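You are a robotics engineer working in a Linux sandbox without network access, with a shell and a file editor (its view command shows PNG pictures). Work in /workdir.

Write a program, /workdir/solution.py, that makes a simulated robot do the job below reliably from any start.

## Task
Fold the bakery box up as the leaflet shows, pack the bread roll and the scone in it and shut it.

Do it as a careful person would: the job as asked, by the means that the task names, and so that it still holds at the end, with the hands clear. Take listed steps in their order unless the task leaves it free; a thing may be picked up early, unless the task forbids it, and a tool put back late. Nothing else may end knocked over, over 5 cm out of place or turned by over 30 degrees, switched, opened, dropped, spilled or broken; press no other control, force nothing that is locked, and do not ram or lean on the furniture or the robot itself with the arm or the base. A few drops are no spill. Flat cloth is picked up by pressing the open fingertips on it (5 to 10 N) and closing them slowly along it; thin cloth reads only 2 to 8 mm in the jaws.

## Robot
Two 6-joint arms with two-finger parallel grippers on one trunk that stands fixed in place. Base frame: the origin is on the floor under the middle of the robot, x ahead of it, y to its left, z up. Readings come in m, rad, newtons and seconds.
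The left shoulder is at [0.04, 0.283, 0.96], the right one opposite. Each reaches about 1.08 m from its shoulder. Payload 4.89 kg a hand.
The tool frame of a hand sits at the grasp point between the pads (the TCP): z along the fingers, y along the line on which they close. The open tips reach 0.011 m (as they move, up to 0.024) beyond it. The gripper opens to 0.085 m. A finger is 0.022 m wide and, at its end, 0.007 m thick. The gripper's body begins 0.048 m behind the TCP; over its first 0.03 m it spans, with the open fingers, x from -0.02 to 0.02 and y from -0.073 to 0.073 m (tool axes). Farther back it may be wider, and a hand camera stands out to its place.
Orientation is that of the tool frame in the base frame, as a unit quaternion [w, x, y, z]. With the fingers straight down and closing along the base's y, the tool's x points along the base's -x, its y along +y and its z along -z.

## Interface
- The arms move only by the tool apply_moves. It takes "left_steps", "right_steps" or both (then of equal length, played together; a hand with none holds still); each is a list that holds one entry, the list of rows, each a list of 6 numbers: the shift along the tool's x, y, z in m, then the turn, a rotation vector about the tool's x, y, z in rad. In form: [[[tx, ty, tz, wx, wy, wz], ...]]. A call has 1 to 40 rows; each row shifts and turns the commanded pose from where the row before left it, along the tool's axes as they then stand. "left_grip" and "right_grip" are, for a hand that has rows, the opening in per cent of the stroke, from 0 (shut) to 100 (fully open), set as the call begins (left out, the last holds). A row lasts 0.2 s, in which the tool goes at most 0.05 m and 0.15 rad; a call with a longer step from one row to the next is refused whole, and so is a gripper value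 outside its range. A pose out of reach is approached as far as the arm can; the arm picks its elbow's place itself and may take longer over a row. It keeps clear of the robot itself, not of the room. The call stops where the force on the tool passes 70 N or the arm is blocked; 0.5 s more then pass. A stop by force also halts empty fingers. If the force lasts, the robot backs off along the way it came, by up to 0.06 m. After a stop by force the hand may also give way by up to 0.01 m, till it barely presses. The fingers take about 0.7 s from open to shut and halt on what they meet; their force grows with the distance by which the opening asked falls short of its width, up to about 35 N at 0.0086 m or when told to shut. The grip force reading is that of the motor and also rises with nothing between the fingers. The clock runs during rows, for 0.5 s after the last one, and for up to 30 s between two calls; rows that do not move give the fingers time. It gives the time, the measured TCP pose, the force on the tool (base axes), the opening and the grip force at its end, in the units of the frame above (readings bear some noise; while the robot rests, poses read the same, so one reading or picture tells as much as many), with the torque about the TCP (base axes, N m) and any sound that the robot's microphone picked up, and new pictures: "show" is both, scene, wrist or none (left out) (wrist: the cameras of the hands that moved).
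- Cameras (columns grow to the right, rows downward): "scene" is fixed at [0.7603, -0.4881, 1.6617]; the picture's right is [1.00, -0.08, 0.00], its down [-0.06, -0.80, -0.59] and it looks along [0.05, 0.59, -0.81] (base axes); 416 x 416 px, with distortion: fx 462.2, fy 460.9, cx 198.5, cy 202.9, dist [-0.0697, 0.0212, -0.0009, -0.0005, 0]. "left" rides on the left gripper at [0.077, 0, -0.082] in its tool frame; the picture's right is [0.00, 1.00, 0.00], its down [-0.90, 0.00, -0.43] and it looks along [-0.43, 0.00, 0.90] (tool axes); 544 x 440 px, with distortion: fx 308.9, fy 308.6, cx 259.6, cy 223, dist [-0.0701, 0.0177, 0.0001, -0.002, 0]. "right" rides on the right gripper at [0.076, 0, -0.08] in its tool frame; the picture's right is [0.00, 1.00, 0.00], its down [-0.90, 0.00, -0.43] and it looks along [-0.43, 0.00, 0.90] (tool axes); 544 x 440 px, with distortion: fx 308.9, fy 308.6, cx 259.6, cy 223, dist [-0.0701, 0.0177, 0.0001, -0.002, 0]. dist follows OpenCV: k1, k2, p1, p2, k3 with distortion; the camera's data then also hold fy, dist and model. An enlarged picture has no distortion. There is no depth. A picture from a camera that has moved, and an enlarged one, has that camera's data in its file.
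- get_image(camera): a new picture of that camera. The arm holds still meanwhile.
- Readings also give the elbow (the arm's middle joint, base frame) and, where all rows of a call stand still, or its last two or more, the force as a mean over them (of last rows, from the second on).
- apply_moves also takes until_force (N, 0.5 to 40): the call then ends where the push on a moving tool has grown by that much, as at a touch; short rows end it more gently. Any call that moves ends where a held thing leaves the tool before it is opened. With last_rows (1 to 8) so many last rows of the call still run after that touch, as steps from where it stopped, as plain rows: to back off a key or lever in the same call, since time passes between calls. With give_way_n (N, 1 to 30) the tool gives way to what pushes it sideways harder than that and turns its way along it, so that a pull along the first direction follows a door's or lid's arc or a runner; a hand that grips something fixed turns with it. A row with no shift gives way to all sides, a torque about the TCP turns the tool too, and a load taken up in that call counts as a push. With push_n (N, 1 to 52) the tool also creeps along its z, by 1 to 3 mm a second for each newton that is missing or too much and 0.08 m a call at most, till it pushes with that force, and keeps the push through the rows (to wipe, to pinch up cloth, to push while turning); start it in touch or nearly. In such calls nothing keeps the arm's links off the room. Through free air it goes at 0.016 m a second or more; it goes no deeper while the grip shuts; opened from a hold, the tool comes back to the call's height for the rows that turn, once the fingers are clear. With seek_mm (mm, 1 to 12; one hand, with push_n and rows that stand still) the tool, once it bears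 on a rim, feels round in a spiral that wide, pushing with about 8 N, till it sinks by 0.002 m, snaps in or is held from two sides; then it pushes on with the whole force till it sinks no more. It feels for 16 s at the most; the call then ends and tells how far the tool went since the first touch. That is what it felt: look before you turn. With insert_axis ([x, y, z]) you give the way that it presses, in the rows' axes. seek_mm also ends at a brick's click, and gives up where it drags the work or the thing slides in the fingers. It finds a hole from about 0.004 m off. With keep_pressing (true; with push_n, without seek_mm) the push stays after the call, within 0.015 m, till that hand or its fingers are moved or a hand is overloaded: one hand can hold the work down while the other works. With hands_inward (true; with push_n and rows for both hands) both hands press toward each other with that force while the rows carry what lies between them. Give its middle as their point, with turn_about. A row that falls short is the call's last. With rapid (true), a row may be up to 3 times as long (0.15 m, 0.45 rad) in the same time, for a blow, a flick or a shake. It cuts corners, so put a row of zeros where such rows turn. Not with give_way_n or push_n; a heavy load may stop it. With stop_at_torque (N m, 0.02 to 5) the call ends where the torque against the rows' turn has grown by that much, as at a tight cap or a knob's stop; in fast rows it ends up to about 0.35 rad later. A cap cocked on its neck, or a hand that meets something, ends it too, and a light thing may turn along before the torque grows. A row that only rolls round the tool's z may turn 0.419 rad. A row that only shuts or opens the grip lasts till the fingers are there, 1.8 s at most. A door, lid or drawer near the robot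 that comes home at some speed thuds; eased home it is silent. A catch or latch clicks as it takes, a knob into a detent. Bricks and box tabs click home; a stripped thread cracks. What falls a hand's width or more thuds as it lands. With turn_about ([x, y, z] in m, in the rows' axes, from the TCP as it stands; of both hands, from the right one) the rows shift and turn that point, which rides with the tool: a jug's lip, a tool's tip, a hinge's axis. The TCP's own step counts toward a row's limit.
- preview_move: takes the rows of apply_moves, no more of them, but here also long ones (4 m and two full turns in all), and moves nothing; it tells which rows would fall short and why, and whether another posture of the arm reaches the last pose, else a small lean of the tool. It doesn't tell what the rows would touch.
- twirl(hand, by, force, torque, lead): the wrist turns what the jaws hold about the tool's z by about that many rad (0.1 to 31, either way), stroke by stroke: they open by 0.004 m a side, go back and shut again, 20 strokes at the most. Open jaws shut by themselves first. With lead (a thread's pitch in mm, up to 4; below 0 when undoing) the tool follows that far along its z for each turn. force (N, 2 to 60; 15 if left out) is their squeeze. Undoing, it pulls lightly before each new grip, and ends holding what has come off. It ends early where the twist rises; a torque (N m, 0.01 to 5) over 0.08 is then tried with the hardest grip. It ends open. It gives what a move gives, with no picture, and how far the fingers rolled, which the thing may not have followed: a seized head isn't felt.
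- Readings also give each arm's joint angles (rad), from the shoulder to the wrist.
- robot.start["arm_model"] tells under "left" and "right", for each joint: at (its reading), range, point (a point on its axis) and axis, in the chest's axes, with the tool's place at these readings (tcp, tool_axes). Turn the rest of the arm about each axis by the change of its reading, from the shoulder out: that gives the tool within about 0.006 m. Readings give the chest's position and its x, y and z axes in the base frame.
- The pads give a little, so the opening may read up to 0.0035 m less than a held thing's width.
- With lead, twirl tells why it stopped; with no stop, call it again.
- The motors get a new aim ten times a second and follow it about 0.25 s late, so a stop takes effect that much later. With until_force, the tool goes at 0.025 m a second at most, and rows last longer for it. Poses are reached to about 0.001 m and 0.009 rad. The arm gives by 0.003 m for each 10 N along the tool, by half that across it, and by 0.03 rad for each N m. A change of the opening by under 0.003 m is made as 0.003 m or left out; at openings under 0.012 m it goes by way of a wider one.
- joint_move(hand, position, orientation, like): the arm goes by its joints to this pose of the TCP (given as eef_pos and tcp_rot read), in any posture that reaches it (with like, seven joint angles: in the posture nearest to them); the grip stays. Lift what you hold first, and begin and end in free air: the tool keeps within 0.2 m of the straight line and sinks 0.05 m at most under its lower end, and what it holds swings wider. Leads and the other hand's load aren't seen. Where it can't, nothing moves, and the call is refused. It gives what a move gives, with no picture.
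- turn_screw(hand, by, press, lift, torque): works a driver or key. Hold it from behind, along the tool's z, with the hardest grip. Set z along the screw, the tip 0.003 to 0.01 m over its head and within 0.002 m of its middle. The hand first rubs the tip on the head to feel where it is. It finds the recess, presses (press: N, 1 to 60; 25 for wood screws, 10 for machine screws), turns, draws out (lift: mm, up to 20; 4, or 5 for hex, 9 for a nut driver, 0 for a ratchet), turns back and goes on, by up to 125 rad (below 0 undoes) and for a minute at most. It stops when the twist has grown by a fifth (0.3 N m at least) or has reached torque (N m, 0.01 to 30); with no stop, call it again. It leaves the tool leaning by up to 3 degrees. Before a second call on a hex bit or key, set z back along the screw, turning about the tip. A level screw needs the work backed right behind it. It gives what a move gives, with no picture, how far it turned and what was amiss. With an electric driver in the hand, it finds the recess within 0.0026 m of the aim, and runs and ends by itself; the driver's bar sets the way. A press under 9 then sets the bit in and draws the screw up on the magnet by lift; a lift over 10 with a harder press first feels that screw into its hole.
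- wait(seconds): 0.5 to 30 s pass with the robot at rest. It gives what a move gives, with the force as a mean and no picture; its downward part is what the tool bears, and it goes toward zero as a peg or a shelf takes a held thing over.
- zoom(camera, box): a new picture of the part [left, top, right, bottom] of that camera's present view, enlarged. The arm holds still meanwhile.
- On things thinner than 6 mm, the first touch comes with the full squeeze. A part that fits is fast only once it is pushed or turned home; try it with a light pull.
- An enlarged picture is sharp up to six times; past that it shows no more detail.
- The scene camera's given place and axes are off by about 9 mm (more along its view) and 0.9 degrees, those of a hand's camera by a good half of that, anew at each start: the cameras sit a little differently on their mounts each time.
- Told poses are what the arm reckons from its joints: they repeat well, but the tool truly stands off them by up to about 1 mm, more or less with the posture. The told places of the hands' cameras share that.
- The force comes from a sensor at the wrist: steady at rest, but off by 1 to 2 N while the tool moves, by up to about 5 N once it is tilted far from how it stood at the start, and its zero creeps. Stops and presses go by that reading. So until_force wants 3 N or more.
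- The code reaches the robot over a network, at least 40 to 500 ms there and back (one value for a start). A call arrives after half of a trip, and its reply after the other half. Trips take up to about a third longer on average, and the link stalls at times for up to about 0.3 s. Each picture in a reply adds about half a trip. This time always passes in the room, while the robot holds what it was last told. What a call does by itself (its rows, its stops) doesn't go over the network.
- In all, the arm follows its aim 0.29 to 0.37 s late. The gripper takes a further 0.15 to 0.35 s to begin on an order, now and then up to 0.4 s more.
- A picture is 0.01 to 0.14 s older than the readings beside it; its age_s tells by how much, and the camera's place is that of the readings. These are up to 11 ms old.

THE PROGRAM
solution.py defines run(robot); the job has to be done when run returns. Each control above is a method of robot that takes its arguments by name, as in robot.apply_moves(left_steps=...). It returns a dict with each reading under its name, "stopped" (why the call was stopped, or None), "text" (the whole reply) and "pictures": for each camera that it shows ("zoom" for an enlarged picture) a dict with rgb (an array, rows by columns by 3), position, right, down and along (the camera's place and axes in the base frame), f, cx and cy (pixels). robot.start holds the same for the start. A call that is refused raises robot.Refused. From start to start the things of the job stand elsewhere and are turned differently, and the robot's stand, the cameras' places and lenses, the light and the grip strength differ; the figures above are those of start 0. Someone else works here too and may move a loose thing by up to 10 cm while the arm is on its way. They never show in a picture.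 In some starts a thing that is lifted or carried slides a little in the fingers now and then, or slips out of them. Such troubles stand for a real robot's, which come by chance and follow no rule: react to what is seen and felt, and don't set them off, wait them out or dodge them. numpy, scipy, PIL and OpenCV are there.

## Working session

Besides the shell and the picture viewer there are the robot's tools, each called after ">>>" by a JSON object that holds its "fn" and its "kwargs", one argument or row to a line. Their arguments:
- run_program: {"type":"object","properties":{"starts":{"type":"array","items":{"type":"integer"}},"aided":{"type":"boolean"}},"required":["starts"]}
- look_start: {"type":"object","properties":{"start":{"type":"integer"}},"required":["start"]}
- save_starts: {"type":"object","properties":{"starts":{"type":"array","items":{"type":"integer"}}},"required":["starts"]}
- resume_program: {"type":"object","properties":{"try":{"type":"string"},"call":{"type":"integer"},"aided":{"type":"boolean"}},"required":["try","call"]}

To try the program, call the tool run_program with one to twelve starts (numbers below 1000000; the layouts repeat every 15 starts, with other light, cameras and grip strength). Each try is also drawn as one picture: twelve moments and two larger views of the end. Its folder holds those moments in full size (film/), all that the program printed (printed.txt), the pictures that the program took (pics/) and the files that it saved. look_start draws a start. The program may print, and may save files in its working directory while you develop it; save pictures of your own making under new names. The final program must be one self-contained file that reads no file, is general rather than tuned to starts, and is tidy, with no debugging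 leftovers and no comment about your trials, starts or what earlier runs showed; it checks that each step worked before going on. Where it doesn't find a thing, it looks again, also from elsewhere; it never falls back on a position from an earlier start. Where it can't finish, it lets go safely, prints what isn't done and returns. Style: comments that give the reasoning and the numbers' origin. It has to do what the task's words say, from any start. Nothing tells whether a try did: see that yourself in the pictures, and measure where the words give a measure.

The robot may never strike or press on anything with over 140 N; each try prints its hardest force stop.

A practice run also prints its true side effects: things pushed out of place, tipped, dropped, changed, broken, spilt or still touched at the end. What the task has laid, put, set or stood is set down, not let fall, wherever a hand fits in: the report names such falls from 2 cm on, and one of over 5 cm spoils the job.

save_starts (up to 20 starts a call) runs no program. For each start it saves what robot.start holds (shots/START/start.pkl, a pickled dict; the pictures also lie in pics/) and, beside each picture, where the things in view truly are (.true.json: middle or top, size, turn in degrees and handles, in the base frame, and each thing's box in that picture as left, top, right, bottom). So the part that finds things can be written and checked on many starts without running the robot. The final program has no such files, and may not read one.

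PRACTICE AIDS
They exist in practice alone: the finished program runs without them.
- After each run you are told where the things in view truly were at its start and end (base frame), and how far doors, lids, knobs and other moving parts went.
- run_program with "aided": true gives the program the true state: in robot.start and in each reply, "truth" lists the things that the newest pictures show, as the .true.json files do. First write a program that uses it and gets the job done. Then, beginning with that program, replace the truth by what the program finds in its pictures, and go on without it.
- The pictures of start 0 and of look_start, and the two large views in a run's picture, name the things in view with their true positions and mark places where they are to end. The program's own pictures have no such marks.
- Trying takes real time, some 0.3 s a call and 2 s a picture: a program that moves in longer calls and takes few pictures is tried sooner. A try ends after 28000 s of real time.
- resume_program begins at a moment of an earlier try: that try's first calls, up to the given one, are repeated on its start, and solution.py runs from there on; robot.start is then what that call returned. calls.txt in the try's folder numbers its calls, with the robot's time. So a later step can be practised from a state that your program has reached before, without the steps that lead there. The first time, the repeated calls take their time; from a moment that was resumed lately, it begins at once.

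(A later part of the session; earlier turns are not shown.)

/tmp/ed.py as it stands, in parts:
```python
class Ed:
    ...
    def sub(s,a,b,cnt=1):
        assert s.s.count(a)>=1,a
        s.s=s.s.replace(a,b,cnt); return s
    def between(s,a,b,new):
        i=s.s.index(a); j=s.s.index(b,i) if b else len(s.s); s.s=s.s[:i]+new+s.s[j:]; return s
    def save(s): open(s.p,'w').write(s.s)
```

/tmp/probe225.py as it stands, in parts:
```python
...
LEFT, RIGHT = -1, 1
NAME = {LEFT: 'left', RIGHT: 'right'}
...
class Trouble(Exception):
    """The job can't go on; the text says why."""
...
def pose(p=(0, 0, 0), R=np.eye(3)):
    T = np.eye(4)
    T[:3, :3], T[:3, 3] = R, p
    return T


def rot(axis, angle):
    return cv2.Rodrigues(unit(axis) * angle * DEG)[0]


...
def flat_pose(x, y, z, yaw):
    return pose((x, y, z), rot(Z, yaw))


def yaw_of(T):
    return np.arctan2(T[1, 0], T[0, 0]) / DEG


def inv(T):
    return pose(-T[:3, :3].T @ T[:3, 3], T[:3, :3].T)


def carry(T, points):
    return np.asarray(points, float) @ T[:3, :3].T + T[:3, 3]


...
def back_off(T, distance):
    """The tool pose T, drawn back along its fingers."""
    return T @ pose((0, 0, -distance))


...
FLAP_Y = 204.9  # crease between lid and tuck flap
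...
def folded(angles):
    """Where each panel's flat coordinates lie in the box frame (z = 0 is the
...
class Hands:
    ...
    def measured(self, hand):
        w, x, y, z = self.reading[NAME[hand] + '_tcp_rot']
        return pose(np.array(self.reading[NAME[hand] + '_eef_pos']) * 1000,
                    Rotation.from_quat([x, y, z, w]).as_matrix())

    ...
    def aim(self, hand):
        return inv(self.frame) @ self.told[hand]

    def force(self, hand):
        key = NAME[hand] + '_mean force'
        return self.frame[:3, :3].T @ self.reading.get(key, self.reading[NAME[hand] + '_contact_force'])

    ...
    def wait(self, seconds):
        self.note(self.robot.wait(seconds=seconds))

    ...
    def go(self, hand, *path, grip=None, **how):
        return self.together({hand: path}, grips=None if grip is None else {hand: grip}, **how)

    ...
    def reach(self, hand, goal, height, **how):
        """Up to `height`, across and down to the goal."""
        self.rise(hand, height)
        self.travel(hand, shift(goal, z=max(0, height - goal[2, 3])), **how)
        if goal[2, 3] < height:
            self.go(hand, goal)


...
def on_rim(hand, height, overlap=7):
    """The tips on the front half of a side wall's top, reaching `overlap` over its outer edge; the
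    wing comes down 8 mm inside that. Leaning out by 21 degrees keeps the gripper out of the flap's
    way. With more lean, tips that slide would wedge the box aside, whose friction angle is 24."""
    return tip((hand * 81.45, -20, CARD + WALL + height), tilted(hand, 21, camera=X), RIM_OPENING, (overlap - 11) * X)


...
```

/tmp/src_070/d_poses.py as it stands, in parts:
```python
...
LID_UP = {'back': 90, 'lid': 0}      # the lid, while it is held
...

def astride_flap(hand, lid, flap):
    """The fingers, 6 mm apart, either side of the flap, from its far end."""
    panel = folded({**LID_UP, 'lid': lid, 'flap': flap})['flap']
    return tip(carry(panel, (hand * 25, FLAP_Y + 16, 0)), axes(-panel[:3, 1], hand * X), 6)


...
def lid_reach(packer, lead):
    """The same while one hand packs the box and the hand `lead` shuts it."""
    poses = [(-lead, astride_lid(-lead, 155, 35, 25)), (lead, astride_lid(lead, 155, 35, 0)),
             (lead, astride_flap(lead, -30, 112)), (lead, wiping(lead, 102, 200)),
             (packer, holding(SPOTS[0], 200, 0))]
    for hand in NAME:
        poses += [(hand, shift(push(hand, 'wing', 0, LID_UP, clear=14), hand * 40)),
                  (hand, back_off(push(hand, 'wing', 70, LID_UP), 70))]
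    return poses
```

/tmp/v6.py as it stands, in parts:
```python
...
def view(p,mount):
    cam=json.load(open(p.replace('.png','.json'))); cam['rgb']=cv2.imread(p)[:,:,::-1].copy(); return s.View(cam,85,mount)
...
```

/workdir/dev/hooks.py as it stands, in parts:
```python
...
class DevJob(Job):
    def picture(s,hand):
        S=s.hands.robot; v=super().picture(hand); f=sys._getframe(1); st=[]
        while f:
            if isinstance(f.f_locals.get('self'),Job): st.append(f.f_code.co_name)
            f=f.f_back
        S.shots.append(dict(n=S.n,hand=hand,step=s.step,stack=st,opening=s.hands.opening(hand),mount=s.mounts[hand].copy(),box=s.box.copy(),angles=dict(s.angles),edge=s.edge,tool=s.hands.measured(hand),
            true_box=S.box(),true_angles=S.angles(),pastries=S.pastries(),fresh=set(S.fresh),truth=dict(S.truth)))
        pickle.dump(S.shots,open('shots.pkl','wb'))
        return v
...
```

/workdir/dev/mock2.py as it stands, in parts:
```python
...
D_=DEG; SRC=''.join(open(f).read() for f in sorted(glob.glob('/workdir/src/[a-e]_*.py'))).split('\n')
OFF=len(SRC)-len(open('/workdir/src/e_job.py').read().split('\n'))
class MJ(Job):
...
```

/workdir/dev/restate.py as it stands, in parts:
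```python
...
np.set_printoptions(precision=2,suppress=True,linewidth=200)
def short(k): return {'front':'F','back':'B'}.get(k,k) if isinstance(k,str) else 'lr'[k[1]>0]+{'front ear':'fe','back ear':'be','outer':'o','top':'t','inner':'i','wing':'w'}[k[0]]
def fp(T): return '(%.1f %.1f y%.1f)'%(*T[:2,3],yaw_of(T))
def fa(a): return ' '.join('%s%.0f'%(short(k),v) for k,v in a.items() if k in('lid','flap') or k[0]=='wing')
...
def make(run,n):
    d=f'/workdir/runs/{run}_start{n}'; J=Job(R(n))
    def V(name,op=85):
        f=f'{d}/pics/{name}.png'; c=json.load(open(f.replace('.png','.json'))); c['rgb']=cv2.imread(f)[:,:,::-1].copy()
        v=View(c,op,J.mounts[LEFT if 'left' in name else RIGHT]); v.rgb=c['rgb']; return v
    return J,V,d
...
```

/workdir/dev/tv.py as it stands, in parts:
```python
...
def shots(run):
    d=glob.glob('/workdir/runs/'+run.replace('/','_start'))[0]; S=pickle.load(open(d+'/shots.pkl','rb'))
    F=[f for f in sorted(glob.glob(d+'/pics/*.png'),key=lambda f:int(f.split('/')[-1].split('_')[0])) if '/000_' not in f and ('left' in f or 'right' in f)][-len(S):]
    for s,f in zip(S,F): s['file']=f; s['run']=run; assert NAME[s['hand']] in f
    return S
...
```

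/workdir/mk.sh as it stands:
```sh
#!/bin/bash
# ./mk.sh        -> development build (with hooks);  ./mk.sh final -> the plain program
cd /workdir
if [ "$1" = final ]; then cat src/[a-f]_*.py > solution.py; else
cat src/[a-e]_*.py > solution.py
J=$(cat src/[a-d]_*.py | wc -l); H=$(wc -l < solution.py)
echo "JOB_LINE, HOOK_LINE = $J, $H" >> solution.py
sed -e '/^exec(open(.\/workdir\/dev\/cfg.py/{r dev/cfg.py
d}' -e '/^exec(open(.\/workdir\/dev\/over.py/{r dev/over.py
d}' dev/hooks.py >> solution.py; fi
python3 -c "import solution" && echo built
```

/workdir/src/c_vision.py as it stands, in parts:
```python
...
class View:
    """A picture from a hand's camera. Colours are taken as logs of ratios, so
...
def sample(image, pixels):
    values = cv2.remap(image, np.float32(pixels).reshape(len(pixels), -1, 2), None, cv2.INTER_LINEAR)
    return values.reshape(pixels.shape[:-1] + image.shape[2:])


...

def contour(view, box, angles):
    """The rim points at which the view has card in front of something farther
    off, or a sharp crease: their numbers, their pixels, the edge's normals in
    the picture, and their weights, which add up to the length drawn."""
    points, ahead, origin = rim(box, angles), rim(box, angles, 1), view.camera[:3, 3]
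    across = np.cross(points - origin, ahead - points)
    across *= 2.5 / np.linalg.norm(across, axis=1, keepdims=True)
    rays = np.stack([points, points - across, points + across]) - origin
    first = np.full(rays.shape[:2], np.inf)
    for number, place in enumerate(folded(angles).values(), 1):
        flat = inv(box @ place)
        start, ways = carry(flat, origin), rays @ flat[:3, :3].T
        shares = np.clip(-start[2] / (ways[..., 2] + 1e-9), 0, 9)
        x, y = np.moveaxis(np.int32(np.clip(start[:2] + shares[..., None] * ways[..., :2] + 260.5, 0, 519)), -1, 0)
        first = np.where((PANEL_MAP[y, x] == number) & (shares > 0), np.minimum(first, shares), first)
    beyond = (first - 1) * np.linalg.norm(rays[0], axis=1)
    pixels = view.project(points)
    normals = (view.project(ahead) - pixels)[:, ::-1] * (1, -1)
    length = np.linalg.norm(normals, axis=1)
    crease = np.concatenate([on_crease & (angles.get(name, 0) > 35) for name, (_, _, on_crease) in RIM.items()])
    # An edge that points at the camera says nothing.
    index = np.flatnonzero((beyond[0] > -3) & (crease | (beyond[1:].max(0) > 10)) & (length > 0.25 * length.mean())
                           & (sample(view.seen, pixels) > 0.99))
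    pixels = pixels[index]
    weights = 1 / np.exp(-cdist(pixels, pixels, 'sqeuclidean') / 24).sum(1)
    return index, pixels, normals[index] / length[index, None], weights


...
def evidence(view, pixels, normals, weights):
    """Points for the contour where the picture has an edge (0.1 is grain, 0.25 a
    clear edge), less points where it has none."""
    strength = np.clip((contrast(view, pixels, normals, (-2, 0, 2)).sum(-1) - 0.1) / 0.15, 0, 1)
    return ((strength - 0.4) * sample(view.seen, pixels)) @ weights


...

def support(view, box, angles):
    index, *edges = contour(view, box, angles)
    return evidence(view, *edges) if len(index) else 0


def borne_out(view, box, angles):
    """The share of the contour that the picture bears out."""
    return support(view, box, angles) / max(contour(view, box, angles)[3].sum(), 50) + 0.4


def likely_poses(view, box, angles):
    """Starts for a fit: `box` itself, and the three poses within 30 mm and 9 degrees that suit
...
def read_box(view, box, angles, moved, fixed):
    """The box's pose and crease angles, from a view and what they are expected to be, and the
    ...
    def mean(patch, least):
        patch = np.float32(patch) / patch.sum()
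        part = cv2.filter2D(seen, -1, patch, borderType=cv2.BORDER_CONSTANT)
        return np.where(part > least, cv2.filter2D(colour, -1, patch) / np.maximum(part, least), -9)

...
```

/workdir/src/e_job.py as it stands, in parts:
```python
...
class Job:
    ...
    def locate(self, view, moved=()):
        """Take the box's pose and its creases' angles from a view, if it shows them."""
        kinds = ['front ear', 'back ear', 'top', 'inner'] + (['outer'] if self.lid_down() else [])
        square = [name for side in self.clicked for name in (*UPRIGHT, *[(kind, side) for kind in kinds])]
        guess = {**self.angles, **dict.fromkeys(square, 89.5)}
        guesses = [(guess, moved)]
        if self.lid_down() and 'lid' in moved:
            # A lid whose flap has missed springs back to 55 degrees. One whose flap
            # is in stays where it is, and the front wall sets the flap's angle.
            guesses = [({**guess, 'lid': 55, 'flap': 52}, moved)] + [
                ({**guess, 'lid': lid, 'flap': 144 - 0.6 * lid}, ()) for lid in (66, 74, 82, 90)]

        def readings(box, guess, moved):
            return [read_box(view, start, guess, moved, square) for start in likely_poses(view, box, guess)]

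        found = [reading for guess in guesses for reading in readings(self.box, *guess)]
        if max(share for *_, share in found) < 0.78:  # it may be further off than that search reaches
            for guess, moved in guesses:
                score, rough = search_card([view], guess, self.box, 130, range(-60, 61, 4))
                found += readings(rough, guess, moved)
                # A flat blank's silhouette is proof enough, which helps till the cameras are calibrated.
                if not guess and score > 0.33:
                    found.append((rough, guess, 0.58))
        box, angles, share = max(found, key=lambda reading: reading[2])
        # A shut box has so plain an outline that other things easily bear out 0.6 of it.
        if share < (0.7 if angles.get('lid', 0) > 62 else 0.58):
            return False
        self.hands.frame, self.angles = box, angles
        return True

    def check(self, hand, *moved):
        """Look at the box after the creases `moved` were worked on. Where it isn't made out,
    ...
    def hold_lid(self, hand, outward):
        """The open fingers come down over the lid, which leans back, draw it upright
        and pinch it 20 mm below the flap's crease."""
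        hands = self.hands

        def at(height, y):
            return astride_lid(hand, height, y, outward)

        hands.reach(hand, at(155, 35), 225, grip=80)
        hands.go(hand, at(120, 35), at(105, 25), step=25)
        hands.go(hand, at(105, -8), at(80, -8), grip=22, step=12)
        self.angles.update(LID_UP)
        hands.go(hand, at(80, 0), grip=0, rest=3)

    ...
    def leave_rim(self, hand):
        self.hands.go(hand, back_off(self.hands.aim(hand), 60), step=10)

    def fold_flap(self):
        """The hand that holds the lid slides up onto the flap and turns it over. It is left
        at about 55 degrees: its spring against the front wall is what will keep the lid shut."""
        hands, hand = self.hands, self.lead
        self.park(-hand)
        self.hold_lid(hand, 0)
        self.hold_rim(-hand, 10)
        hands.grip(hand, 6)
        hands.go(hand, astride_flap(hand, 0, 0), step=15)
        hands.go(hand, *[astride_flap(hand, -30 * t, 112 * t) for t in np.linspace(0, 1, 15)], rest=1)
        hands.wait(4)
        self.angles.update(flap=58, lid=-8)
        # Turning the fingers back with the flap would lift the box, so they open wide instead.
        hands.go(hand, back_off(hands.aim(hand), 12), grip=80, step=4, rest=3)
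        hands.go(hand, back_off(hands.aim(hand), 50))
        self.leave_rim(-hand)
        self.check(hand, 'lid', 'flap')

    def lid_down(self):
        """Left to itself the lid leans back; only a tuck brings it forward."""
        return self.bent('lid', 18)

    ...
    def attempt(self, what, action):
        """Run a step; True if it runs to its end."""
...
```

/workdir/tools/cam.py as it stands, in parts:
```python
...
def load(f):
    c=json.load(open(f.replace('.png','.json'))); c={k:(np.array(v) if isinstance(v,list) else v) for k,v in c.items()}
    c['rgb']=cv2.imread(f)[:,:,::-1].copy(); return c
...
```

```bash
cd /workdir; cat tools/ed.py; python3 - <<'E'
import sys; sys.path.insert(0,'tools')
from ed import Ed
e=Ed('src/c_vision.py')
e.sub('''def contour(view, box, angles):
    """The rim points at which the view has card in front of something farther
    off, or a sharp crease: their numbers, their pixels, the edge's normals in
    the picture, and their weights, which add up to the length drawn."""''','''def contour(view, box, angles, silhouette=False):
    """The rim points at which the view has card in front of something farther off, or a
    sharp crease; for the `silhouette`, only those with no card behind. Returns their numbers,
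    their pixels, the edge's normals in the picture, and weights that add up to the length drawn."""''')
e.sub('''    # An edge that points at the camera says nothing.
    index = np.flatnonzero((beyond[0] > -3) & (crease | (beyond[1:].max(0) > 10)) & (length > 0.25 * length.mean())
                           & (sample(view.seen, pixels) > 0.99))''','''    edge = np.isinf(beyond[1:]).any(0) if silhouette else crease | (beyond[1:].max(0) > 10)
    # An edge that points at the camera says nothing.
    index = np.flatnonzero((beyond[0] > -3) & edge & (length > 0.25 * length.mean())
                           & (sample(view.seen, pixels) > 0.99))''')
e.sub('''def support(view, box, angles):
    index, *edges = contour(view, box, angles)
    return evidence(view, *edges) if len(index) else 0


def borne_out(view, box, angles):
    """The share of the contour that the picture bears out."""
    return support(view, box, angles) / max(contour(view, box, angles)[3].sum(), 50) + 0.4
''','''def support(view, box, angles, silhouette=False):
    index, *edges = contour(view, box, angles, silhouette)
    return evidence(view, *edges) if len(index) else 0


def borne_out(view, box, angles, silhouette=False):
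    """The share of the contour that the picture bears out."""
    return support(view, box, angles, silhouette) / max(contour(view, box, angles, silhouette)[3].sum(), 50) + 0.4
''')
e.save()
E
cat > /tmp/w6.py <<'E'
exec(open('/workdir/dev/restate.py').read())
import multiprocessing as mp
square=[name for side in NAME for name in ('front','back',('front ear',side),('back ear',side),('top',side),('inner',side),('outer',side))]
cases=[]
for d,ok,names,box,angles,mounts in pickle.load(open('/workdir/dev/sides073.pkl','rb')):
    for n in names: cases.append((f'{d}/pics/{n}.png',mounts[LEFT if 'left' in n else RIGHT],box,angles,72 if '225' in d else 90))
d='/workdir/runs/071_start166'
S=pickle.load(open(d+'/shots.pkl','rb')); pics=sorted(glob.glob(d+'/pics/*.png'))[-len(S):]
for s,p in zip(S,pics):
    if s['true_angles']['lid']>18: cases.append((p,s['mount'],s['box'],s['angles'],s['true_angles']['lid']))
def one(c):
    cv2.setNumThreads(1)
    p,mount,box,angles,true=c
    cam=json.load(open(p.replace('.png','.json'))); cam['rgb']=cv2.imread(p)[:,:,::-1].copy(); v=View(cam,85,mount); rs=[]
    for l,f,mv in [(55,52,('lid','flap'))]+[(lid,144-0.6*lid,()) for lid in (66,74,82,90)]:
        g={**angles,**dict.fromkeys(square,89.5),'lid':l,'flap':f}
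        rs+=[read_box(v,st,g,mv,square) for st in likely_poses(v,box,g)]
    return c,v.told[2,2],[(b,a,q,borne_out(v,b,a,True),contour(v,b,a,True)[3].sum()) for b,a,q in rs]
with mp.Pool(2) as p: out=p.map(one,cases)
pickle.dump(out,open('/tmp/w6.pkl','wb'))
E
time python3 /tmp/w6.py; cat > /tmp/w7.py <<'E'
import pickle,numpy as np
for c,z,rs in pickle.load(open('/tmp/w6.pkl','rb')):
    true=c[4]; f=lambda r:'lid%3.0f fl%3.0f q%.2f s%.2f n%.0f'%(r[1]['lid'],r[1]['flap'],*r[2:])
    good=[r for r in rs if abs(r[1]['lid']-true)<5]; bad=[r for r in rs if abs(r[1]['lid']-true)>=8]
    k=lambda r:r[3]
    print(c[0][14:].replace('/pics','').replace('.png',''),'true %.0f'%true,'z%.2f'%z,'| old',f(max(rs,key=lambda r:r[2])),'| good',f(max(good,key=k)) if good else '-','| bad',f(max(bad,key=k)))
E
python3 /tmp/w7.py
```

```text
class Ed:
    def __init__(s,p): s.p='/workdir/'+p; s.s=open(s.p).read()
    def sub(s,a,b,cnt=1):
        assert s.s.count(a)>=1,a
        s.s=s.s.replace(a,b,cnt); return s
    def between(s,a,b,new):
        i=s.s.index(a); j=s.s.index(b,i) if b else len(s.s); s.s=s.s[:i]+new+s.s[j:]; return s
    def save(s): open(s.p,'w').write(s.s)
073_start224/467_right true 90 z-0.46 | old lid 91 fl 60 q0.84 s0.81 n63 | good lid 93 fl 89 q0.79 s0.85 n57 | bad lid115 fl 51 q0.74 s0.86 n58
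073_start224/474_left true 90 z-0.46 | old lid 93 fl 91 q0.78 s0.98 n57 | good lid 87 fl 93 q0.74 s0.99 n57 | bad lid 77 fl 95 q0.59 s0.86 n58
073_start225/510_left true 72 z-0.45 | old lid 89 fl 88 q0.77 s0.84 n58 | good lid 73 fl 99 q0.70 s0.95 n60 | bad lid 89 fl 88 q0.77 s0.84 n58
073_start226/464_right true 90 z-0.46 | old lid 92 fl 89 q0.75 s0.79 n57 | good lid 89 fl 90 q0.68 s0.81 n57 | bad lid111 fl 44 q0.61 s0.76 n59
073_start226/470_left true 90 z-0.46 | old lid 93 fl 91 q0.85 s0.99 n56 | good lid 92 fl 93 q0.83 s0.99 n56 | bad lid 99 fl 55 q0.75 s0.92 n60
073_start228/496_right true 90 z-0.45 | old lid 92 fl 61 q0.73 s0.74 n60 | good lid 89 fl 89 q0.69 s0.81 n56 | bad lid116 fl 52 q0.72 s0.84 n55
073_start229/466_left true 90 z-0.46 | old lid 93 fl 89 q0.80 s0.83 n58 | good lid 93 fl 89 q0.80 s0.83 n58 | bad lid116 fl 50 q0.75 s0.87 n59
073_start231/464_right true 90 z-0.45 | old lid 93 fl 89 q0.73 s0.76 n57 | good lid 90 fl 92 q0.69 s0.77 n57 | bad lid 75 fl 97 q0.57 s0.65 n57
073_start232/502_left true 90 z-0.46 | old lid 92 fl 89 q0.87 s0.94 n59 | good lid 92 fl 91 q0.86 s0.94 n59 | bad lid 65 fl101 q0.62 s0.83 n61
073_start234/471_right true 90 z-0.45 | old lid 90 fl 90 q0.73 s0.80 n58 | good lid 90 fl 90 q0.73 s0.80 n58 | bad lid 64 fl114 q0.52 s0.62 n61
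073_start235/511_right true 90 z-0.46 | old lid 91 fl 89 q0.74 s0.78 n58 | good lid 90 fl 90 q0.68 s0.78 n58 | bad lid 75 fl 98 q0.60 s0.70 n57
073_start236/490_right true 90 z-0.46 | old lid 90 fl 73 q0.88 s0.87 n61 | good lid 90 fl 73 q0.88 s0.87 n61 | bad lid106 fl 50 q0.72 s0.86 n61
073_start236/497_left true 90 z-0.45 | old lid 93 fl 90 q0.81 s0.97 n58 | good lid 88 fl 94 q0.76 s1.00 n57 | bad lid104 fl 55 q0.75 s0.93 n60
073_start237/471_right true 90 z-0.45 | old lid 90 fl 99 q0.75 s0.82 n58 | good lid 89 fl 92 q0.69 s0.82 n59 | bad lid 69 fl101 q0.51 s0.64 n61
073_start238/462_right true 90 z-0.46 | old lid 90 fl 94 q0.71 s0.72 n55 | good lid 89 fl 93 q0.67 s0.79 n56 | bad lid 73 fl 97 q0.53 s0.62 n57
071_start166/570_right true 23 z-0.46 | old lid 25 fl 66 q0.92 s0.89 n77 | good lid 25 fl 66 q0.92 s0.89 n77 | bad lid 94 fl 90 q0.76 s0.68 n56
071_start166/577_left true 23 z-0.45 | old lid 26 fl 63 q0.96 s0.94 n76 | good lid 26 fl 64 q0.96 s0.94 n76 | bad lid 91 fl 90 q0.86 s0.80 n55
071_start166/620_right true 67 z-0.46 | old lid 69 fl102 q0.92 s0.85 n58 | good lid 69 fl102 q0.91 s0.85 n58 | bad lid 92 fl 94 q0.80 s0.73 n56
071_start166/627_left true 67 z-0.46 | old lid 69 fl103 q0.99 s0.99 n57 | good lid 69 fl103 q0.99 s0.99 n57 | bad lid 95 fl 89 q0.85 s0.86 n55
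071_start166/640_right true 91 z-0.45 | old lid 90 fl 94 q0.73 s0.75 n57 | good lid 90 fl 75 q0.69 s0.80 n59 | bad lid 68 fl102 q0.48 s0.61 n61
071_start166/647_left true 91 z-0.46 | old lid 92 fl 91 q0.90 s0.97 n56 | good lid 92 fl 91 q0.90 s0.97 n56 | bad lid106 fl 54 q0.80 s0.92 n58
real	3m6.281s
user	5m14.311s
sys	0m5.831s
```

```bash
cd /workdir; python3 - <<'E'
import sys; sys.path.insert(0,'tools')
from ed import Ed
e=Ed('src/d_poses.py')
e.sub('''def astride_flap(hand, lid, flap):
    """The fingers, 6 mm apart, either side of the flap, from its far end."""
    panel = folded({**LID_UP, 'lid': lid, 'flap': flap})['flap']
''','''def astride_flap(hand, progress):
    """The fingers, 6 mm apart, either side of the flap, from its far end; `progress` runs from 0 to 1 as
    they turn it over. The lid is leant back meanwhile, so that the hand tilts by only 70 degrees: at
    80 the wrist's housing, which reaches 65 mm from its joint, would come down beside the box's corner."""
    panel = folded({**LID_UP, 'lid': -41 * progress, 'flap': 111 * progress})['flap']
''')
e.sub('(lead, astride_flap(lead, -30, 112))','(lead, astride_flap(lead, 1))')
e.save()
e=Ed('src/e_job.py')
e.sub('''        hands.go(hand, astride_flap(hand, 0, 0), step=15)
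        hands.go(hand, *[astride_flap(hand, -30 * t, 112 * t) for t in np.linspace(0, 1, 15)], rest=1)
''','''        hands.go(hand, astride_flap(hand, 0), step=15)
        hands.go(hand, *[astride_flap(hand, progress) for progress in np.linspace(0, 1, 15)], rest=1)
''')
e.sub('''        hands.reach(hand, at(155, 35), 225, grip=80)
        hands.go(hand, at(120, 35), at(105, 25), step=25)
''','''        # They are centred on the flap, for a finger that landed on it would fold it flat.
        middle = carry(folded(self.angles)['flap'], (FLAP_Y + 24) * Y)[1] - 51
        hands.reach(hand, at(155, middle), 225, grip=80)
        hands.go(hand, at(105, middle), step=25)
''')
e.between('''        guesses = [(guess, moved)]
''','''        found = [reading for guess in guesses''','''        guesses, judging_lid = [(guess, moved)], self.lid_down() and 'lid' in moved
        if judging_lid:
            # A lid whose flap has missed springs back to 55 degrees. One whose flap
            # is in stays where it is, and the front wall sets the flap's angle.
            guesses = [({**guess, 'lid': 55, 'flap': 52}, moved)] + [
                ({**guess, 'lid': lid, 'flap': 144 - 0.6 * lid}, ()) for lid in (66, 74, 82, 90)]

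        def judged(box, angles, share):
            """Card before card may show no edge at all, so it is mainly the silhouette
            that tells a shut lid from one that is ajar."""
            possible = angles['lid'] < 62 or (angles['lid'] < 97 and angles['flap'] > 80)
            return box, angles, possible * (share + 2 * borne_out(view, box, angles, silhouette=True)) / 3

        def readings(box, guess, moved):
            found = [read_box(view, start, guess, moved, square) for start in likely_poses(view, box, guess)]
            return [judged(*reading) for reading in found] if judging_lid else found

''')
e.save()
E
sed -n '/def locate/,/def calibrate/p' src/e_job.py
cat > /tmp/w8.py <<'E'
import pickle,numpy as np
for c,z,rs in pickle.load(open('/tmp/w6.pkl','rb')):
    true=c[4]; k=lambda r:(r[1]['lid']<62 or (r[1]['lid']<97 and r[1]['flap']>80))*(r[2]+2*r[3])/3
    f=lambda r:'lid%3.0f fl%3.0f %.2f'%(r[1]['lid'],r[1]['flap'],k(r))
    print(c[0][14:].replace('/pics','').replace('.png',''),'true %.0f'%true,'| pick',f(max(rs,key=k)),'| best wrong',f(max([r for r in rs if abs(r[1]['lid']-true)>=8],key=k)))
E
python3 /tmp/w8.py; cat dev/over.py
```

```text
    def locate(self, view, moved=()):
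        """Take the box's pose and its creases' angles from a view, if it shows them."""
        kinds = ['front ear', 'back ear', 'top', 'inner'] + (['outer'] if self.lid_down() else [])
        square = [name for side in self.clicked for name in (*UPRIGHT, *[(kind, side) for kind in kinds])]
        guess = {**self.angles, **dict.fromkeys(square, 89.5)}
        guesses, judging_lid = [(guess, moved)], self.lid_down() and 'lid' in moved
        if judging_lid:
            # A lid whose flap has missed springs back to 55 degrees. One whose flap
            # is in stays where it is, and the front wall sets the flap's angle.
            guesses = [({**guess, 'lid': 55, 'flap': 52}, moved)] + [
                ({**guess, 'lid': lid, 'flap': 144 - 0.6 * lid}, ()) for lid in (66, 74, 82, 90)]

        def judged(box, angles, share):
            """Card before card may show no edge at all, so it is mainly the silhouette
            that tells a shut lid from one that is ajar."""
            possible = angles['lid'] < 62 or (angles['lid'] < 97 and angles['flap'] > 80)
            return box, angles, possible * (share + 2 * borne_out(view, box, angles, silhouette=True)) / 3

        def readings(box, guess, moved):
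            found = [read_box(view, start, guess, moved, square) for start in likely_poses(view, box, guess)]
            return [judged(*reading) for reading in found] if judging_lid else found

        found = [reading for guess in guesses for reading in readings(self.box, *guess)]
        if max(share for *_, share in found) < 0.78:  # it may be further off than that search reaches
            for guess, moved in guesses:
                score, rough = search_card([view], guess, self.box, 130, range(-60, 61, 4))
                found += readings(rough, guess, moved)
                # A flat blank's silhouette is proof enough, which helps till the cameras are calibrated.
                if not guess and score > 0.33:
                    found.append((rough, guess, 0.58))
        box, angles, share = max(found, key=lambda reading: reading[2])
        # A shut box has so plain an outline that other things easily bear out 0.6 of it.
        if share < (0.7 if angles.get('lid', 0) > 62 else 0.58):
            return False
        self.hands.frame, self.angles = box, angles
        return True

    def check(self, hand, *moved):
        """Look at the box after the creases `moved` were worked on. Where it isn't made out,
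        or one of them seems to have failed, a view from elsewhere decides."""
        sights = [(hand,), (hand, 380, hand * 40, (25, 35, 15)), (-hand, 440, 0, (25, 35, 15))]
        if self.lid_down():  # from above, a lid that is ajar looks like a shut one
            sights = [(side, 340, side * 70, (55, 45, 35)) for side in (hand, -hand)] + sights[1:2]
        expected, view = self.angles, self.look_at_box(*sights[0])
        located = self.locate(view, moved)
        if located and all(abs(self.angles[name] - expected[name]) < 15 for name in moved if name in expected):
            return view
        first, self.angles = self.angles, expected
        for sight in sights[1:]:
            other = self.look_at_box(*sight)
            if self.locate(other, moved):
                return other
        if not located:
            raise Trouble('the box is not to be made out')
        self.angles = first
        return view

    def calibrate(self):
073_start224/467_right true 90 | pick lid 90 fl 87 0.83 | best wrong lid 72 fl 99 0.73
073_start224/474_left true 90 | pick lid 93 fl 91 0.92 | best wrong lid 77 fl 95 0.77
073_start225/510_left true 72 | pick lid 73 fl 99 0.87 | best wrong lid 89 fl 88 0.82
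073_start226/464_right true 90 | pick lid 92 fl 89 0.78 | best wrong lid 70 fl101 0.62
073_start226/470_left true 90 | pick lid 93 fl 91 0.95 | best wrong lid 75 fl101 0.77
073_start228/496_right true 90 | pick lid 89 fl 89 0.77 | best wrong lid 71 fl 99 0.67
073_start229/466_left true 90 | pick lid 93 fl 89 0.82 | best wrong lid 74 fl 98 0.74
073_start231/464_right true 90 | pick lid 93 fl 89 0.75 | best wrong lid 75 fl 97 0.62
073_start232/502_left true 90 | pick lid 92 fl 89 0.92 | best wrong lid 75 fl113 0.77
073_start234/471_right true 90 | pick lid 90 fl 90 0.78 | best wrong lid 74 fl 98 0.59
073_start235/511_right true 90 | pick lid 91 fl 89 0.76 | best wrong lid 75 fl 98 0.67
073_start236/490_right true 90 | pick lid 90 fl 91 0.86 | best wrong lid 74 fl100 0.76
073_start236/497_left true 90 | pick lid 88 fl 91 0.92 | best wrong lid 76 fl 99 0.79
073_start237/471_right true 90 | pick lid 90 fl 99 0.79 | best wrong lid 69 fl101 0.60
073_start238/462_right true 90 | pick lid 89 fl 93 0.75 | best wrong lid 73 fl 97 0.59
071_start166/570_right true 23 | pick lid 25 fl 66 0.90 | best wrong lid 92 fl 93 0.71
071_start166/577_left true 23 | pick lid 26 fl 64 0.95 | best wrong lid 91 fl 90 0.82
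071_start166/620_right true 67 | pick lid 69 fl102 0.88 | best wrong lid 92 fl 94 0.76
071_start166/627_left true 67 | pick lid 69 fl103 0.99 | best wrong lid 92 fl 93 0.86
071_start166/640_right true 91 | pick lid 90 fl 94 0.74 | best wrong lid 68 fl102 0.57
071_start166/647_left true 91 | pick lid 92 fl 91 0.95 | best wrong lid 76 fl 98 0.79
# truth overrides for the parts of vision that aren't written yet
class DevJob(DevJob):
    def true_edge(s):
        c=s.hands.robot.box()[:3,3] if not hasattr(s,'E') else None
        if c is not None:
            best=min(range(15),key=lambda k:np.linalg.norm(LAY[k]-c[:2])); a,d=EDGES[best]; s.E=flat_pose(0,0,740,a-90)@pose(d*Y)
        return s.E
    def report(s,what):
        S=s.hands.robot
        if S.box() is None: return
        e=inv(s.true_edge())@s.edge if s.edge is not None else np.eye(4)
        e=e@pose(carry(inv(s.edge),s.box[:3,3])[0]*X) if s.edge is not None else e
        S.log('  #',what,'box err',fp(inv(S.box())@s.box),'edge err %.1f z%.1f y%.2f'%(e[1,3],e[2,3],yaw_of(e)))
    def survey(s):
        S=s.hands.robot; S.box() is None or s.true_edge(); super().survey(); s.report('survey'); S.log('  # pastries',np.round(s.pastries),'walls',s.walls)
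    def calibrate(s):
        super().calibrate(); s.report('calibrate'); s.hands.robot.log('  # mounts',[(m[:3,3].round(1),(turn_between(np.eye(4),m)/DEG).round(2)) for m in s.mounts.values()])
    def locate(s,view,moved=()):
        S=s.hands.robot; ok=super().locate(view,moved); T=S.angles()
        q=borne_out(view,s.box,s.angles)
        S.log('  # locate',ok,'q%.2f'%q,*([] if S.box() is None else ['err',fp(inv(S.box())@s.box),' '.join('%s%.0f/%.0f'%(short(k),v,T.get(k,999)) for k,v in s.angles.items() if abs(v-T.get(k,999))>3)]))
        return ok
    def pastries_in(s,view,place,reach):
        S=s.hands.robot; f=super().pastries_in(view,place,reach); P=[carry(inv(s.box),q) for q in S.pastries().values()]
        S.log('  # pastries reach',reach,'seen',[fm(p[:2]) for p in f],'true',[fm(p) for p in P]); return f
EXTRA=('straight','side','wing','shut')
import json
LAY={}
for k in range(15):
    for f in glob.glob(f'/workdir/shots/{k}/pics/*.true.json'):
        for t in json.load(open(f))['things']:
            if t['name']=='bakery box': LAY[k]=np.array(t['centre'][:2])*1000
```

```bash
cd /workdir; python3 - <<'E'
import glob,re,collections
C=collections.Counter(); worst=[]
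for f in glob.glob('/workdir/runs/0[56][0-9]_*/trace.txt'):
    step=None
    for l in open(f):
        m=re.match(r'===== (-?\d+)',l)
        if m: step=int(m[1])
        if '# locate True' in l and step in (10,11,12):
            m=re.search(r'lid(-?\d+)/(-?\d+)',l); e=int(m[1])-int(m[2]) if m else 0
            C[e]+=1
            if abs(e)>6: worst.append((f[14:26],step,l.strip()))
print(sorted(C.items())); print(*worst,sep='\n')
E
python3 - <<'E'
import sys; sys.path.insert(0,'/workdir/tools')
from ed import Ed
e=Ed('src/e_job.py')
e.sub('''        hands.go(hand, astride_flap(hand, 0), step=15)
''','''        hands.go(hand, astride_flap(hand, 0), step=15)
        self.angles.update(flap=30)  # should the stroke break off
''')
e.save()
E
cat > /tmp/w9.py <<'E'
exec(open('/workdir/dev/restate.py').read())
J,V,d=make('073',225)
box,angles,mounts=pickle.load(open('/tmp/st225_429_left.pkl','rb'))
J.mounts=mounts; J.hands.frame=box; J.angles={**angles,**LID_UP}; J.edge=pose((0,0,740),rot(Z,45-90))@pose(458*Y); J.clicked={LEFT,RIGHT}
J.packed=[np.array([-28,14,20.]),np.array([25,14,20.])]; J.table_felt=True; J.lead=LEFT; J.stand=pose((0,22,0)); J.berth=inv(J.edge)@J.box; J.rim_force=13.4
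st=dict({k:v for k,v in J.__dict__.items() if k not in('hands','edge_view','look_at_box')},H=dict(frame=J.box,clicks=2),arms={h:a.__dict__ for h,a in J.hands.arm.items()},truth={},n=385)
pickle.dump([dict(t=1073.0,state=st)],open(d+'/states.pkl','wb'))
E
python3 /tmp/w9.py; cat > dev/cfg.py <<'E'
LAST=99
def REST(J,S,part=1.0):
    H,hand=J.hands,LEFT
    F=H.measured(LEFT)@inv(astride_flap(LEFT,0)); H.told[RIGHT]=flat_pose(*F[:3,3],yaw_of(F))@on_rim(RIGHT,-8,10)
    def rest():
        J.angles.update(flap=30)
        H.go(hand,*[astride_flap(hand,p) for p in np.linspace(0,part,15)],rest=1); print('stroke end',fa(S.angles()),H.force(LEFT).round(1),H.force(RIGHT).round(1))
        if part<1: raise Trouble('cut on purpose')
        H.wait(4); J.angles.update(flap=58,lid=-8)
        H.go(hand,back_off(H.aim(hand),12),grip=80,step=4,rest=3); H.go(hand,back_off(H.aim(hand),50)); J.leave_rim(-hand); J.check(hand,'lid','flap')
    J.attempt('fold the tuck flap in',rest) or J.attempt('fold the tuck flap in',J.take_stock)
    print('seen',fa(J.angles),'true',fa(S.angles()))
RESUMES={1073:("073/225",lambda J,S:REST(J,S,0.45))}
E
./mk.sh
```

```text
[(-6, 1), (-4, 1), (-3, 1), (0, 137), (3, 1), (4, 2)]

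built
```

>>> {"fn": "resume_program", "kwargs": {
  "try": "073_start225",
  "call": 385,
  "aided": true
}}

```text
start 225: the program ran to its end; ended at 1293 s after 61 calls; force stops 0; side effects: none; picture: runs/076_start225/film.png
truly, at the start (base frame, m): bakery box middle [0.77, 0.078, 0.741], turned -53.0 degrees; bread roll middle [1.024, -0.138, 0.768], turned 108.0 degrees; bakery box inside top [0.773, 0.08, 0.742], turned -53.0 degrees; scone middle [0.994, -0.047, 0.768], turned 108.0 degrees; bakery box left inner wall middle [0.67, 0.21, 0.741], turned to -0.0 degrees (shut 90.0, open 0.0); bakery box left wall top middle [0.687, 0.187, 0.741], turned to -0.0 degrees (shut 90.0, open 0.0); bakery box left outer wall middle [0.705, 0.164, 0.741], turned to -0.0 degrees (shut 90.0, open 0.0); bakery box left back ear middle [0.77, 0.204, 0.741], turned to 0.0 degrees (shut 90.0, open 0.0); bakery box left front ear middle [0.648, 0.112, 0.741], turned to -0.0 degrees (shut 90.0, open 0.0); bakery box left lid wing middle [0.839, 0.246, 0.741], turned to 0.0 degrees (shut 90.0, open 0.0); bakery box back wall middle [0.832, 0.125, 0.741], turned to -0.0 degrees (shut 90.0, open 0.0); bakery box front wall middle [0.708, 0.031, 0.741], turned to 0.0 degrees (shut 90.0, open 0.0); bakery box right front ear middle [0.77, -0.048, 0.741], turned to -0.0 degrees (shut 90.0, open 0.0); bakery box lid middle [0.893, 0.171, 0.741], turned to -0.0 degrees (shut 90.0, open 0.0); bakery box right inner wall middle [0.87, -0.054, 0.741], turned to -0.0 degrees (shut 90.0, open 0.0); bakery box right wall top middle [0.853, -0.032, 0.741], turned to -0.0 degrees (shut 90.0, open 0.0)
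truly, at the end (base frame, m): bakery box left wall top middle [0.611, 0.167, 0.795], turned to 90.3 degrees (shut 90.0, open 0.0); bakery box left outer wall middle [0.61, 0.169, 0.768], turned to 89.5 degrees (shut 90.0, open 0.0); bakery box left inner wall middle [0.612, 0.164, 0.769], turned to 88.9 degrees (shut 90.0, open 0.0); bakery box left lid wing middle [0.614, 0.16, 0.773], turned to 93.1 degrees (shut 90.0, open 0.0); bakery box right front ear middle [0.663, 0.016, 0.767], turned to 89.4 degrees (shut 90.0, open 0.0); bakery box right wall top middle [0.689, 0.03, 0.795], turned to 89.1 degrees (shut 90.0, open 0.0); bakery box right outer wall middle [0.69, 0.028, 0.768], turned to 89.5 degrees (shut 90.0, open 0.0); bakery box right lid wing middle [0.685, 0.036, 0.773], turned to 93.7 degrees (shut 90.0, open 0.0); bakery box right inner wall middle [0.687, 0.033, 0.769], turned to 90.1 degrees (shut 90.0, open 0.0); bakery box front wall middle [0.605, 0.073, 0.768], turned to 89.2 degrees (shut 90.0, open 0.0); bakery box tuck flap middle [0.607, 0.074, 0.767], turned to 88.6 degrees (shut 90.0, open 0.0); bakery box lid middle [0.65, 0.098, 0.793], turned to 91.0 degrees (shut 90.0, open 0.0); bakery box back wall middle [0.694, 0.123, 0.768], turned to 91.2 degrees (shut 90.0, open 0.0)
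truly, parts that move: bakery box left inner wall turns from 90 (shut) to 0 (open) degrees: -0 at the start, -0 to 88.9 on the way, 88.9 at the end; bakery box left wall top turns from 90 (shut) to 0 (open) degrees: -0 at the start, -0 to 90.4 on the way, 90.3 at the end; bakery box left outer wall turns from 90 (shut) to 0 (open) degrees: -0 at the start, -0 to 89.5 on the way, 89.5 at the end; bakery box left back ear turns from 90 (shut) to 0 (open) degrees: 0 at the start, 0 to 0 on the way, 0 at the end; bakery box left front ear turns from 90 (shut) to 0 (open) degrees: -0 at the start, -0 to 89.4 on the way, 89.4 at the end; bakery box left lid wing turns from 90 (shut) to 0 (open) degrees: 0 at the start, 0 to 93.2 on the way, 93.1 at the end; bakery box back wall turns from 90 (shut) to 0 (open) degrees: -0 at the start, -0 to 91.4 on the way, 91.2 at the end; bakery box front wall turns from 90 (shut) to 0 (open) degrees: 0 at the start, 0 to 89.5 on the way, 89.2 at the end
resumed True
stroke end B90 F90 flap37 lid-14 lw93 rw94 [-0.5 -0.1  4.3] [-0.3 -1.3 13.3]
Trouble at "fold the tuck flap in": cut on purpose
look: fold the tuck flap in call 391 B90 F90 flap30 lw92 rw98 | true B90 F90 flap16 lid-8 lw93 rw94
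seen B90 F90 flap17 lid-6 lw92 rw97 true B90 F90 flap16 lid-8 lw93 rw94
again: fold the tuck flap in call 396 B90 F90 flap17 lid-6 lw92 rw97 | true B90 F90 flap16 lid-8 lw93 rw94
ALL DONE t=1293 B91 F89 flap89 lid91 lw93 rw94
```

```bash
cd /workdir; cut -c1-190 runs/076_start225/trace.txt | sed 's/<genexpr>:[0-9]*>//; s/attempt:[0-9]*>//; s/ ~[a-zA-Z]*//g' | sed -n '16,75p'
```

```text
== done 13 call 396 box (657.6 99.6 740.0 y-61.2) B90 F90 flap17 lid-6 lw92 rw97
===== 13 fold the tuck flap in 
397 1125  fold_flap:721>hold_lid:677 L[-24 59 222] F[0.2 0.6 0.6] w80.4/0.1 | B90 F90 flap16 lid-8 lw93 rw94 (-2.0 -0.7 0.0 y-0.8) cpu18
398 1127  fold_flap:721>hold_lid:678 L[-24 59 172] F[-0.3 0.4 0.5] w80.4/0.0 | B90 F90 flap16 lid-8 lw93 rw94
399 1129  fold_flap:721>hold_lid:679 L[-24 43 136] F[-0.7 0.6 0.5] w22.0/0.4 | B90 F90 flap16 lid-6 lw93 rw94 (-0.5 -8.3 0.0 y1.2) 656 70 760; 647 126 760;
400 1131  fold_flap:721>hold_lid:681 L[-24 51 136] F[-0.7 -0.3 2.7] w2.0/25.0 | B90 F90 flap2 lw93 rw94 (-2.5 -1.6 0.0 y-0.8) 662 73 760; 647 126 760;
401 1136  fold_flap:722>hold_rim:702 L[-24 51 136] F[-0.8 -0.1 3.2] w2.0/24.7 R[107 -20 86] F[0.9 -1.3 -0.9] w30.0/0.1 | B90 F90 lw93 rw94
402 1137  fold_flap:722>hold_rim:703 L[-24 51 136] F[-0.4 -0.0 3.0] w2.0/25.2 R[82 -20 60] F[0.7 -0.5 0.4] w30.0/0.1 | B90 F90 lw93 rw94
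403 1139  fold_flap:722>hold_rim:704 L[-24 51 136] F[0.2 0.2 3.2] w2.0/25.1 R[82 -20 54] F[-0.5 -4.1 14.8] w30.8/2.2 | B90 F90 lw93 rw94
404 1141  fold_flap:723 L[-25 51 136] F[-0.7 0.4 0.8] w6.0/0.1 R[82 -20 54] F[-0.3 -4.1 13.9] w30.8/2.1 | B90 F90 flap9 lid-2 lw93 rw94 662 73 760; 64
405 1143  fold_flap:724 L[-24 51 171] F[-0.3 0.5 -0.4] w6.0/0.3 R[82 -19 54] F[-0.3 -3.8 13.2] w30.8/2.1 | B91 F90 flap9 lid-3 lw93 rw94
406 1148  fold_flap:726 L[-24 101 139] F[-0.4 1.9 8.5] w6.8/1.7 R[82 -19 54] F[-0.6 -3.3 13.3] w30.4/1.7 | B89 F90 flap101 lid-30 lw93 rw94 (-2.0 -0.7
407 1152 wait fold_flap:727 L[-24 101 139] F[-0.6 1.9 8.2] w6.8/1.7 R[82 -19 54] F[-0.5 -3.3 13.2] w30.4/1.2 | B89 F90 flap101 lid-30 lw93 rw94 (-2.0 
408 1155  fold_flap:730 L[-24 79 144] F[-2.3 0.5 2.2] w80.8/0.9 R[82 -19 54] F[-0.0 -3.3 13.3] w30.4/1.8 | B89 F90 flap58 lid-14 lw93 rw94
409 1156  fold_flap:731 L[-24 32 162] F[-1.4 0.6 2.0] w80.8/0.1 R[82 -19 54] F[-0.1 -3.3 13.0] w30.4/1.8 | B89 F90 flap58 lid-13 lw93 rw94
410 1159  fold_flap:732>leave_rim:714 R[104 -19 104] F[0.5 -0.3 -0.7] w30.0/0.1 | B89 F90 flap58 lid-13 lw93 rw94 (-2.0 -0.7 0.0 y-0.8)
411 1160  check:162>look_at_box:48>park:59 R[104 -20 199] F[1.0 -0.1 -0.5] w30.0/0.1 | B89 F90 flap58 lid-13 lw93 rw94
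412 1165  check:162>look_at_box:48>park:59 R[241 -267 240] F[-1.0 -0.0 -0.2] w85.3/0.1 | B89 F90 flap58 lid-13 lw93 rw94
413 1167  check:162>look_at_box:50>look:43 L[-24 32 216] F[-1.4 0.4 1.7] w80.8/0.1 | B89 F90 flap58 lid-13 lw93 rw94
414 1172  check:162>look_at_box:50>look:43 L[1 43 234] F[-0.4 0.6 -0.4] w85.3/0.1 | B89 F90 flap58 lid-13 lw93 rw94
415 1174  check:162>look_at_box:50>look:44 L[1 43 234] F[-0.4 0.4 -0.2] w85.3/0.0 | B89 F90 flap58 lid-13 lw93 rw94
416 1174 PIC look_at_box:50>look:45>picture:35 | B89 F90 flap58 lid-13 lw93 rw94
  # locate True q0.79 err (1.1 0.5 0.0 y1.0) lbe90/999 rw97/94
== done 13 call 416 box (656.9 100.2 740.0 y-61.0) B90 F90 flap57 lid-12 lw93 rw97
===== 14 shut the lid 
417 1184  shut:785>look_at_box:50>look:43 L[1 43 233] F[-0.1 0.8 -0.6] w85.3/0.0 | B89 F90 flap58 lid-13 lw93 rw94 (-1.1 -0.4 0.0 y-1.0) cpu8
418 1186  shut:785>look_at_box:50>look:44 L[1 43 233] F[-0.3 0.8 -0.8] w85.3/0.1 | B89 F90 flap58 lid-13 lw93 rw94
419 1186 PIC look_at_box:50>look:45>picture:35 | B89 F90 flap58 lid-13 lw93 rw94
  # locate True q0.83 err (1.1 0.3 0.0 y1.0) lbe90/999
420 1193  shut:788>tuck:762 L[-20 129 215] F[-0.1 0.2 0.2] w46.4/0.0 | B89 F90 flap58 lid-13 lw93 rw94 (-1.1 -0.3 0.0 y-1.0) cpu2
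421 1198  shut:788>tuck:763>hold_rim:702 R[110 -20 84] F[0.1 -0.5 0.2] w30.4/0.0 | B89 F90 flap58 lid-13 lw93 rw94
422 1200  shut:788>tuck:763>hold_rim:703 R[85 -20 58] F[0.8 -0.3 0.2] w30.4/0.1 | B89 F90 flap58 lid-13 lw93 rw94
423 1202  shut:788>tuck:763>hold_rim:704 R[85 -19 53] F[0.7 -0.8 13.4] w30.0/1.2 | B89 F90 flap58 lid-13 lw93 rw94
424 1204  shut:788>tuck:764 L[-19 128 133] F[0.1 0.8 0.5] w46.4/0.1 R[85 -19 53] F[0.3 -0.6 13.6] w30.0/0.8 | B89 F90 flap58 lid-13 lw93 rw94
425 1206  shut:788>tuck:771 L[-19 86 135] F[-0.5 1.2 0.1] w46.4/0.2 R[85 -19 53] F[0.5 -0.7 13.0] w30.0/1.3 | B91 F90 flap58 lw93 rw94
426 1208  shut:788>tuck:771 L[-20 66 134] F[-0.5 0.5 0.3] w46.4/0.1 R[85 -19 53] F[0.6 -0.7 13.3] w30.0/1.2 | B91 F90 flap58 lid12 lw93 rw94
427 1210  shut:788>tuck:771 L[-19 46 133] F[0.2 2.0 0.3] w46.0/0.1 R[85 -19 53] F[0.6 -0.7 13.5] w30.0/1.3 | B91 F90 flap58 lid24 lw93 rw94 (-1.1 -0.3 0.0 y-0.0)
428 1211  shut:788>tuck:771 L[-20 28 130] F[-0.6 1.8 0.0] w46.0/0.1 R[85 -19 53] F[0.6 -0.7 13.5] w30.0/1.0 | B91 F90 flap58 lid34 lw93 rw94
429 1213  shut:788>tuck:771 L[-19 11 127] F[0.1 1.9 0.2] w46.0/0.1 R[85 -19 53] F[0.6 -0.7 13.4] w30.0/1.2 | B91 F90 flap58 lid42 lw93 rw94
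430 1215  shut:788>tuck:771 L[-20 -22 119] F[-0.0 0.8 0.8] w46.4/0.0 R[85 -19 53] F[0.6 -0.8 13.2] w30.0/0.7 | B91 F90 flap60 lid43 lw93 rw94
431 1219  shut:788>tuck:771 L[-19 -17 68] F[-1.3 -0.2 2.5] w47.2/1.8 R[85 -19 53] F[0.5 -0.6 13.4] w30.0/1.4 | B91 F90 flap117 lid68 lw93 rw94
432 1221  shut:788>tuck:776 L[-19 -37 65] F[-0.2 0.8 1.2] w45.2/0.1 R[85 -19 53] F[0.7 -0.6 13.2] w30.0/0.9 | B91 F90 flap98 lid80 lw93 rw94 (-1.6 -1.1 0.0 y-0.0)
433 1224  shut:788>tuck:777>leave_rim:714 R[107 -20 102] F[-0.1 -0.8 -1.0] w29.1/0.1 | B91 F90 flap98 lid80 lw93 rw94
434 1225  shut:789 L[-19 -45 57] F[-0.4 0.7 1.6] w45.6/0.3 | B91 F89 flap92 lid88 lw93 rw94 (-1.4 -7.0 0.0 y1.0) 658 70 760; 645 125 760;
435 1227  shut:791 L[-19 -45 55] F[-0.4 0.1 1.6] w45.6/0.0 | B91 F89 flap89 lid91 lw93 rw94
436 1240 wait shut:792 | B91 F89 flap89 lid91 lw93 rw94
437 1243  shut:795 L[-19 -45 94] F[-0.0 0.5 -0.4] w45.6/0.2 | B91 F89 flap89 lid91 lw93 rw94
438 1245  check:162>look_at_box:48>park:59 R[107 -20 198] F[0.4 -0.9 -0.6] w29.1/0.1 | B91 F89 flap89 lid91 lw93 rw94
439 1250  check:162>look_at_box:48>park:59 R[241 -267 240] F[-0.3 0.1 0.1] w85.3/0.1 | B91 F89 flap89 lid91 lw93 rw94
440 1252  check:162>look_at_box:50>look:43 L[-20 -44 199] F[0.3 0.7 -0.8] w45.6/0.0 | B91 F89 flap89 lid91 lw93 rw94
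441 1254  check:162>look_at_box:50>look:43 L[-151 -25 212] F[-0.5 0.8 -0.4] w85.3/0.1 | B91 F89 flap89 lid91 lw93 rw94
442 1256  check:162>look_at_box:50>look:43 L[-151 -25 169] F[-0.4 0.9 -0.4] w85.3/0.1 | B91 F89 flap89 lid91 lw93 rw94
443 1258  check:162>look_at_box:50>look:44 L[-151 -25 169] F[-0.4 0.9 -0.5] w85.3/0.0 | B91 F89 flap89 lid91 lw93 rw94
444 1258 PIC look_at_box:50>look:45>picture:35 | B91 F89 flap89 lid91 lw93 rw94
  # locate True q0.70 err (-0.1 -1.1 0.0 y0.3) lbe90/999
445 1290  shut:797>park:59 L[-150 -14 213] F[-1.1 0.4 -0.7] w85.3/0.1 | B91 F89 flap89 lid91 lw93 rw94 (0.1 1.1 0.0 y-0.3) cpu31
446 1293  shut:797>park:59 L[-348 78 239] F[0.4 0.1 -0.3] w85.3/0.1 | B91 F89 flap89 lid91 lw93 rw94
== done 14 call 446 box (649.0 97.6 740.0 y-59.7) B90 F90 flap87 lid92 lw93 rw97
```

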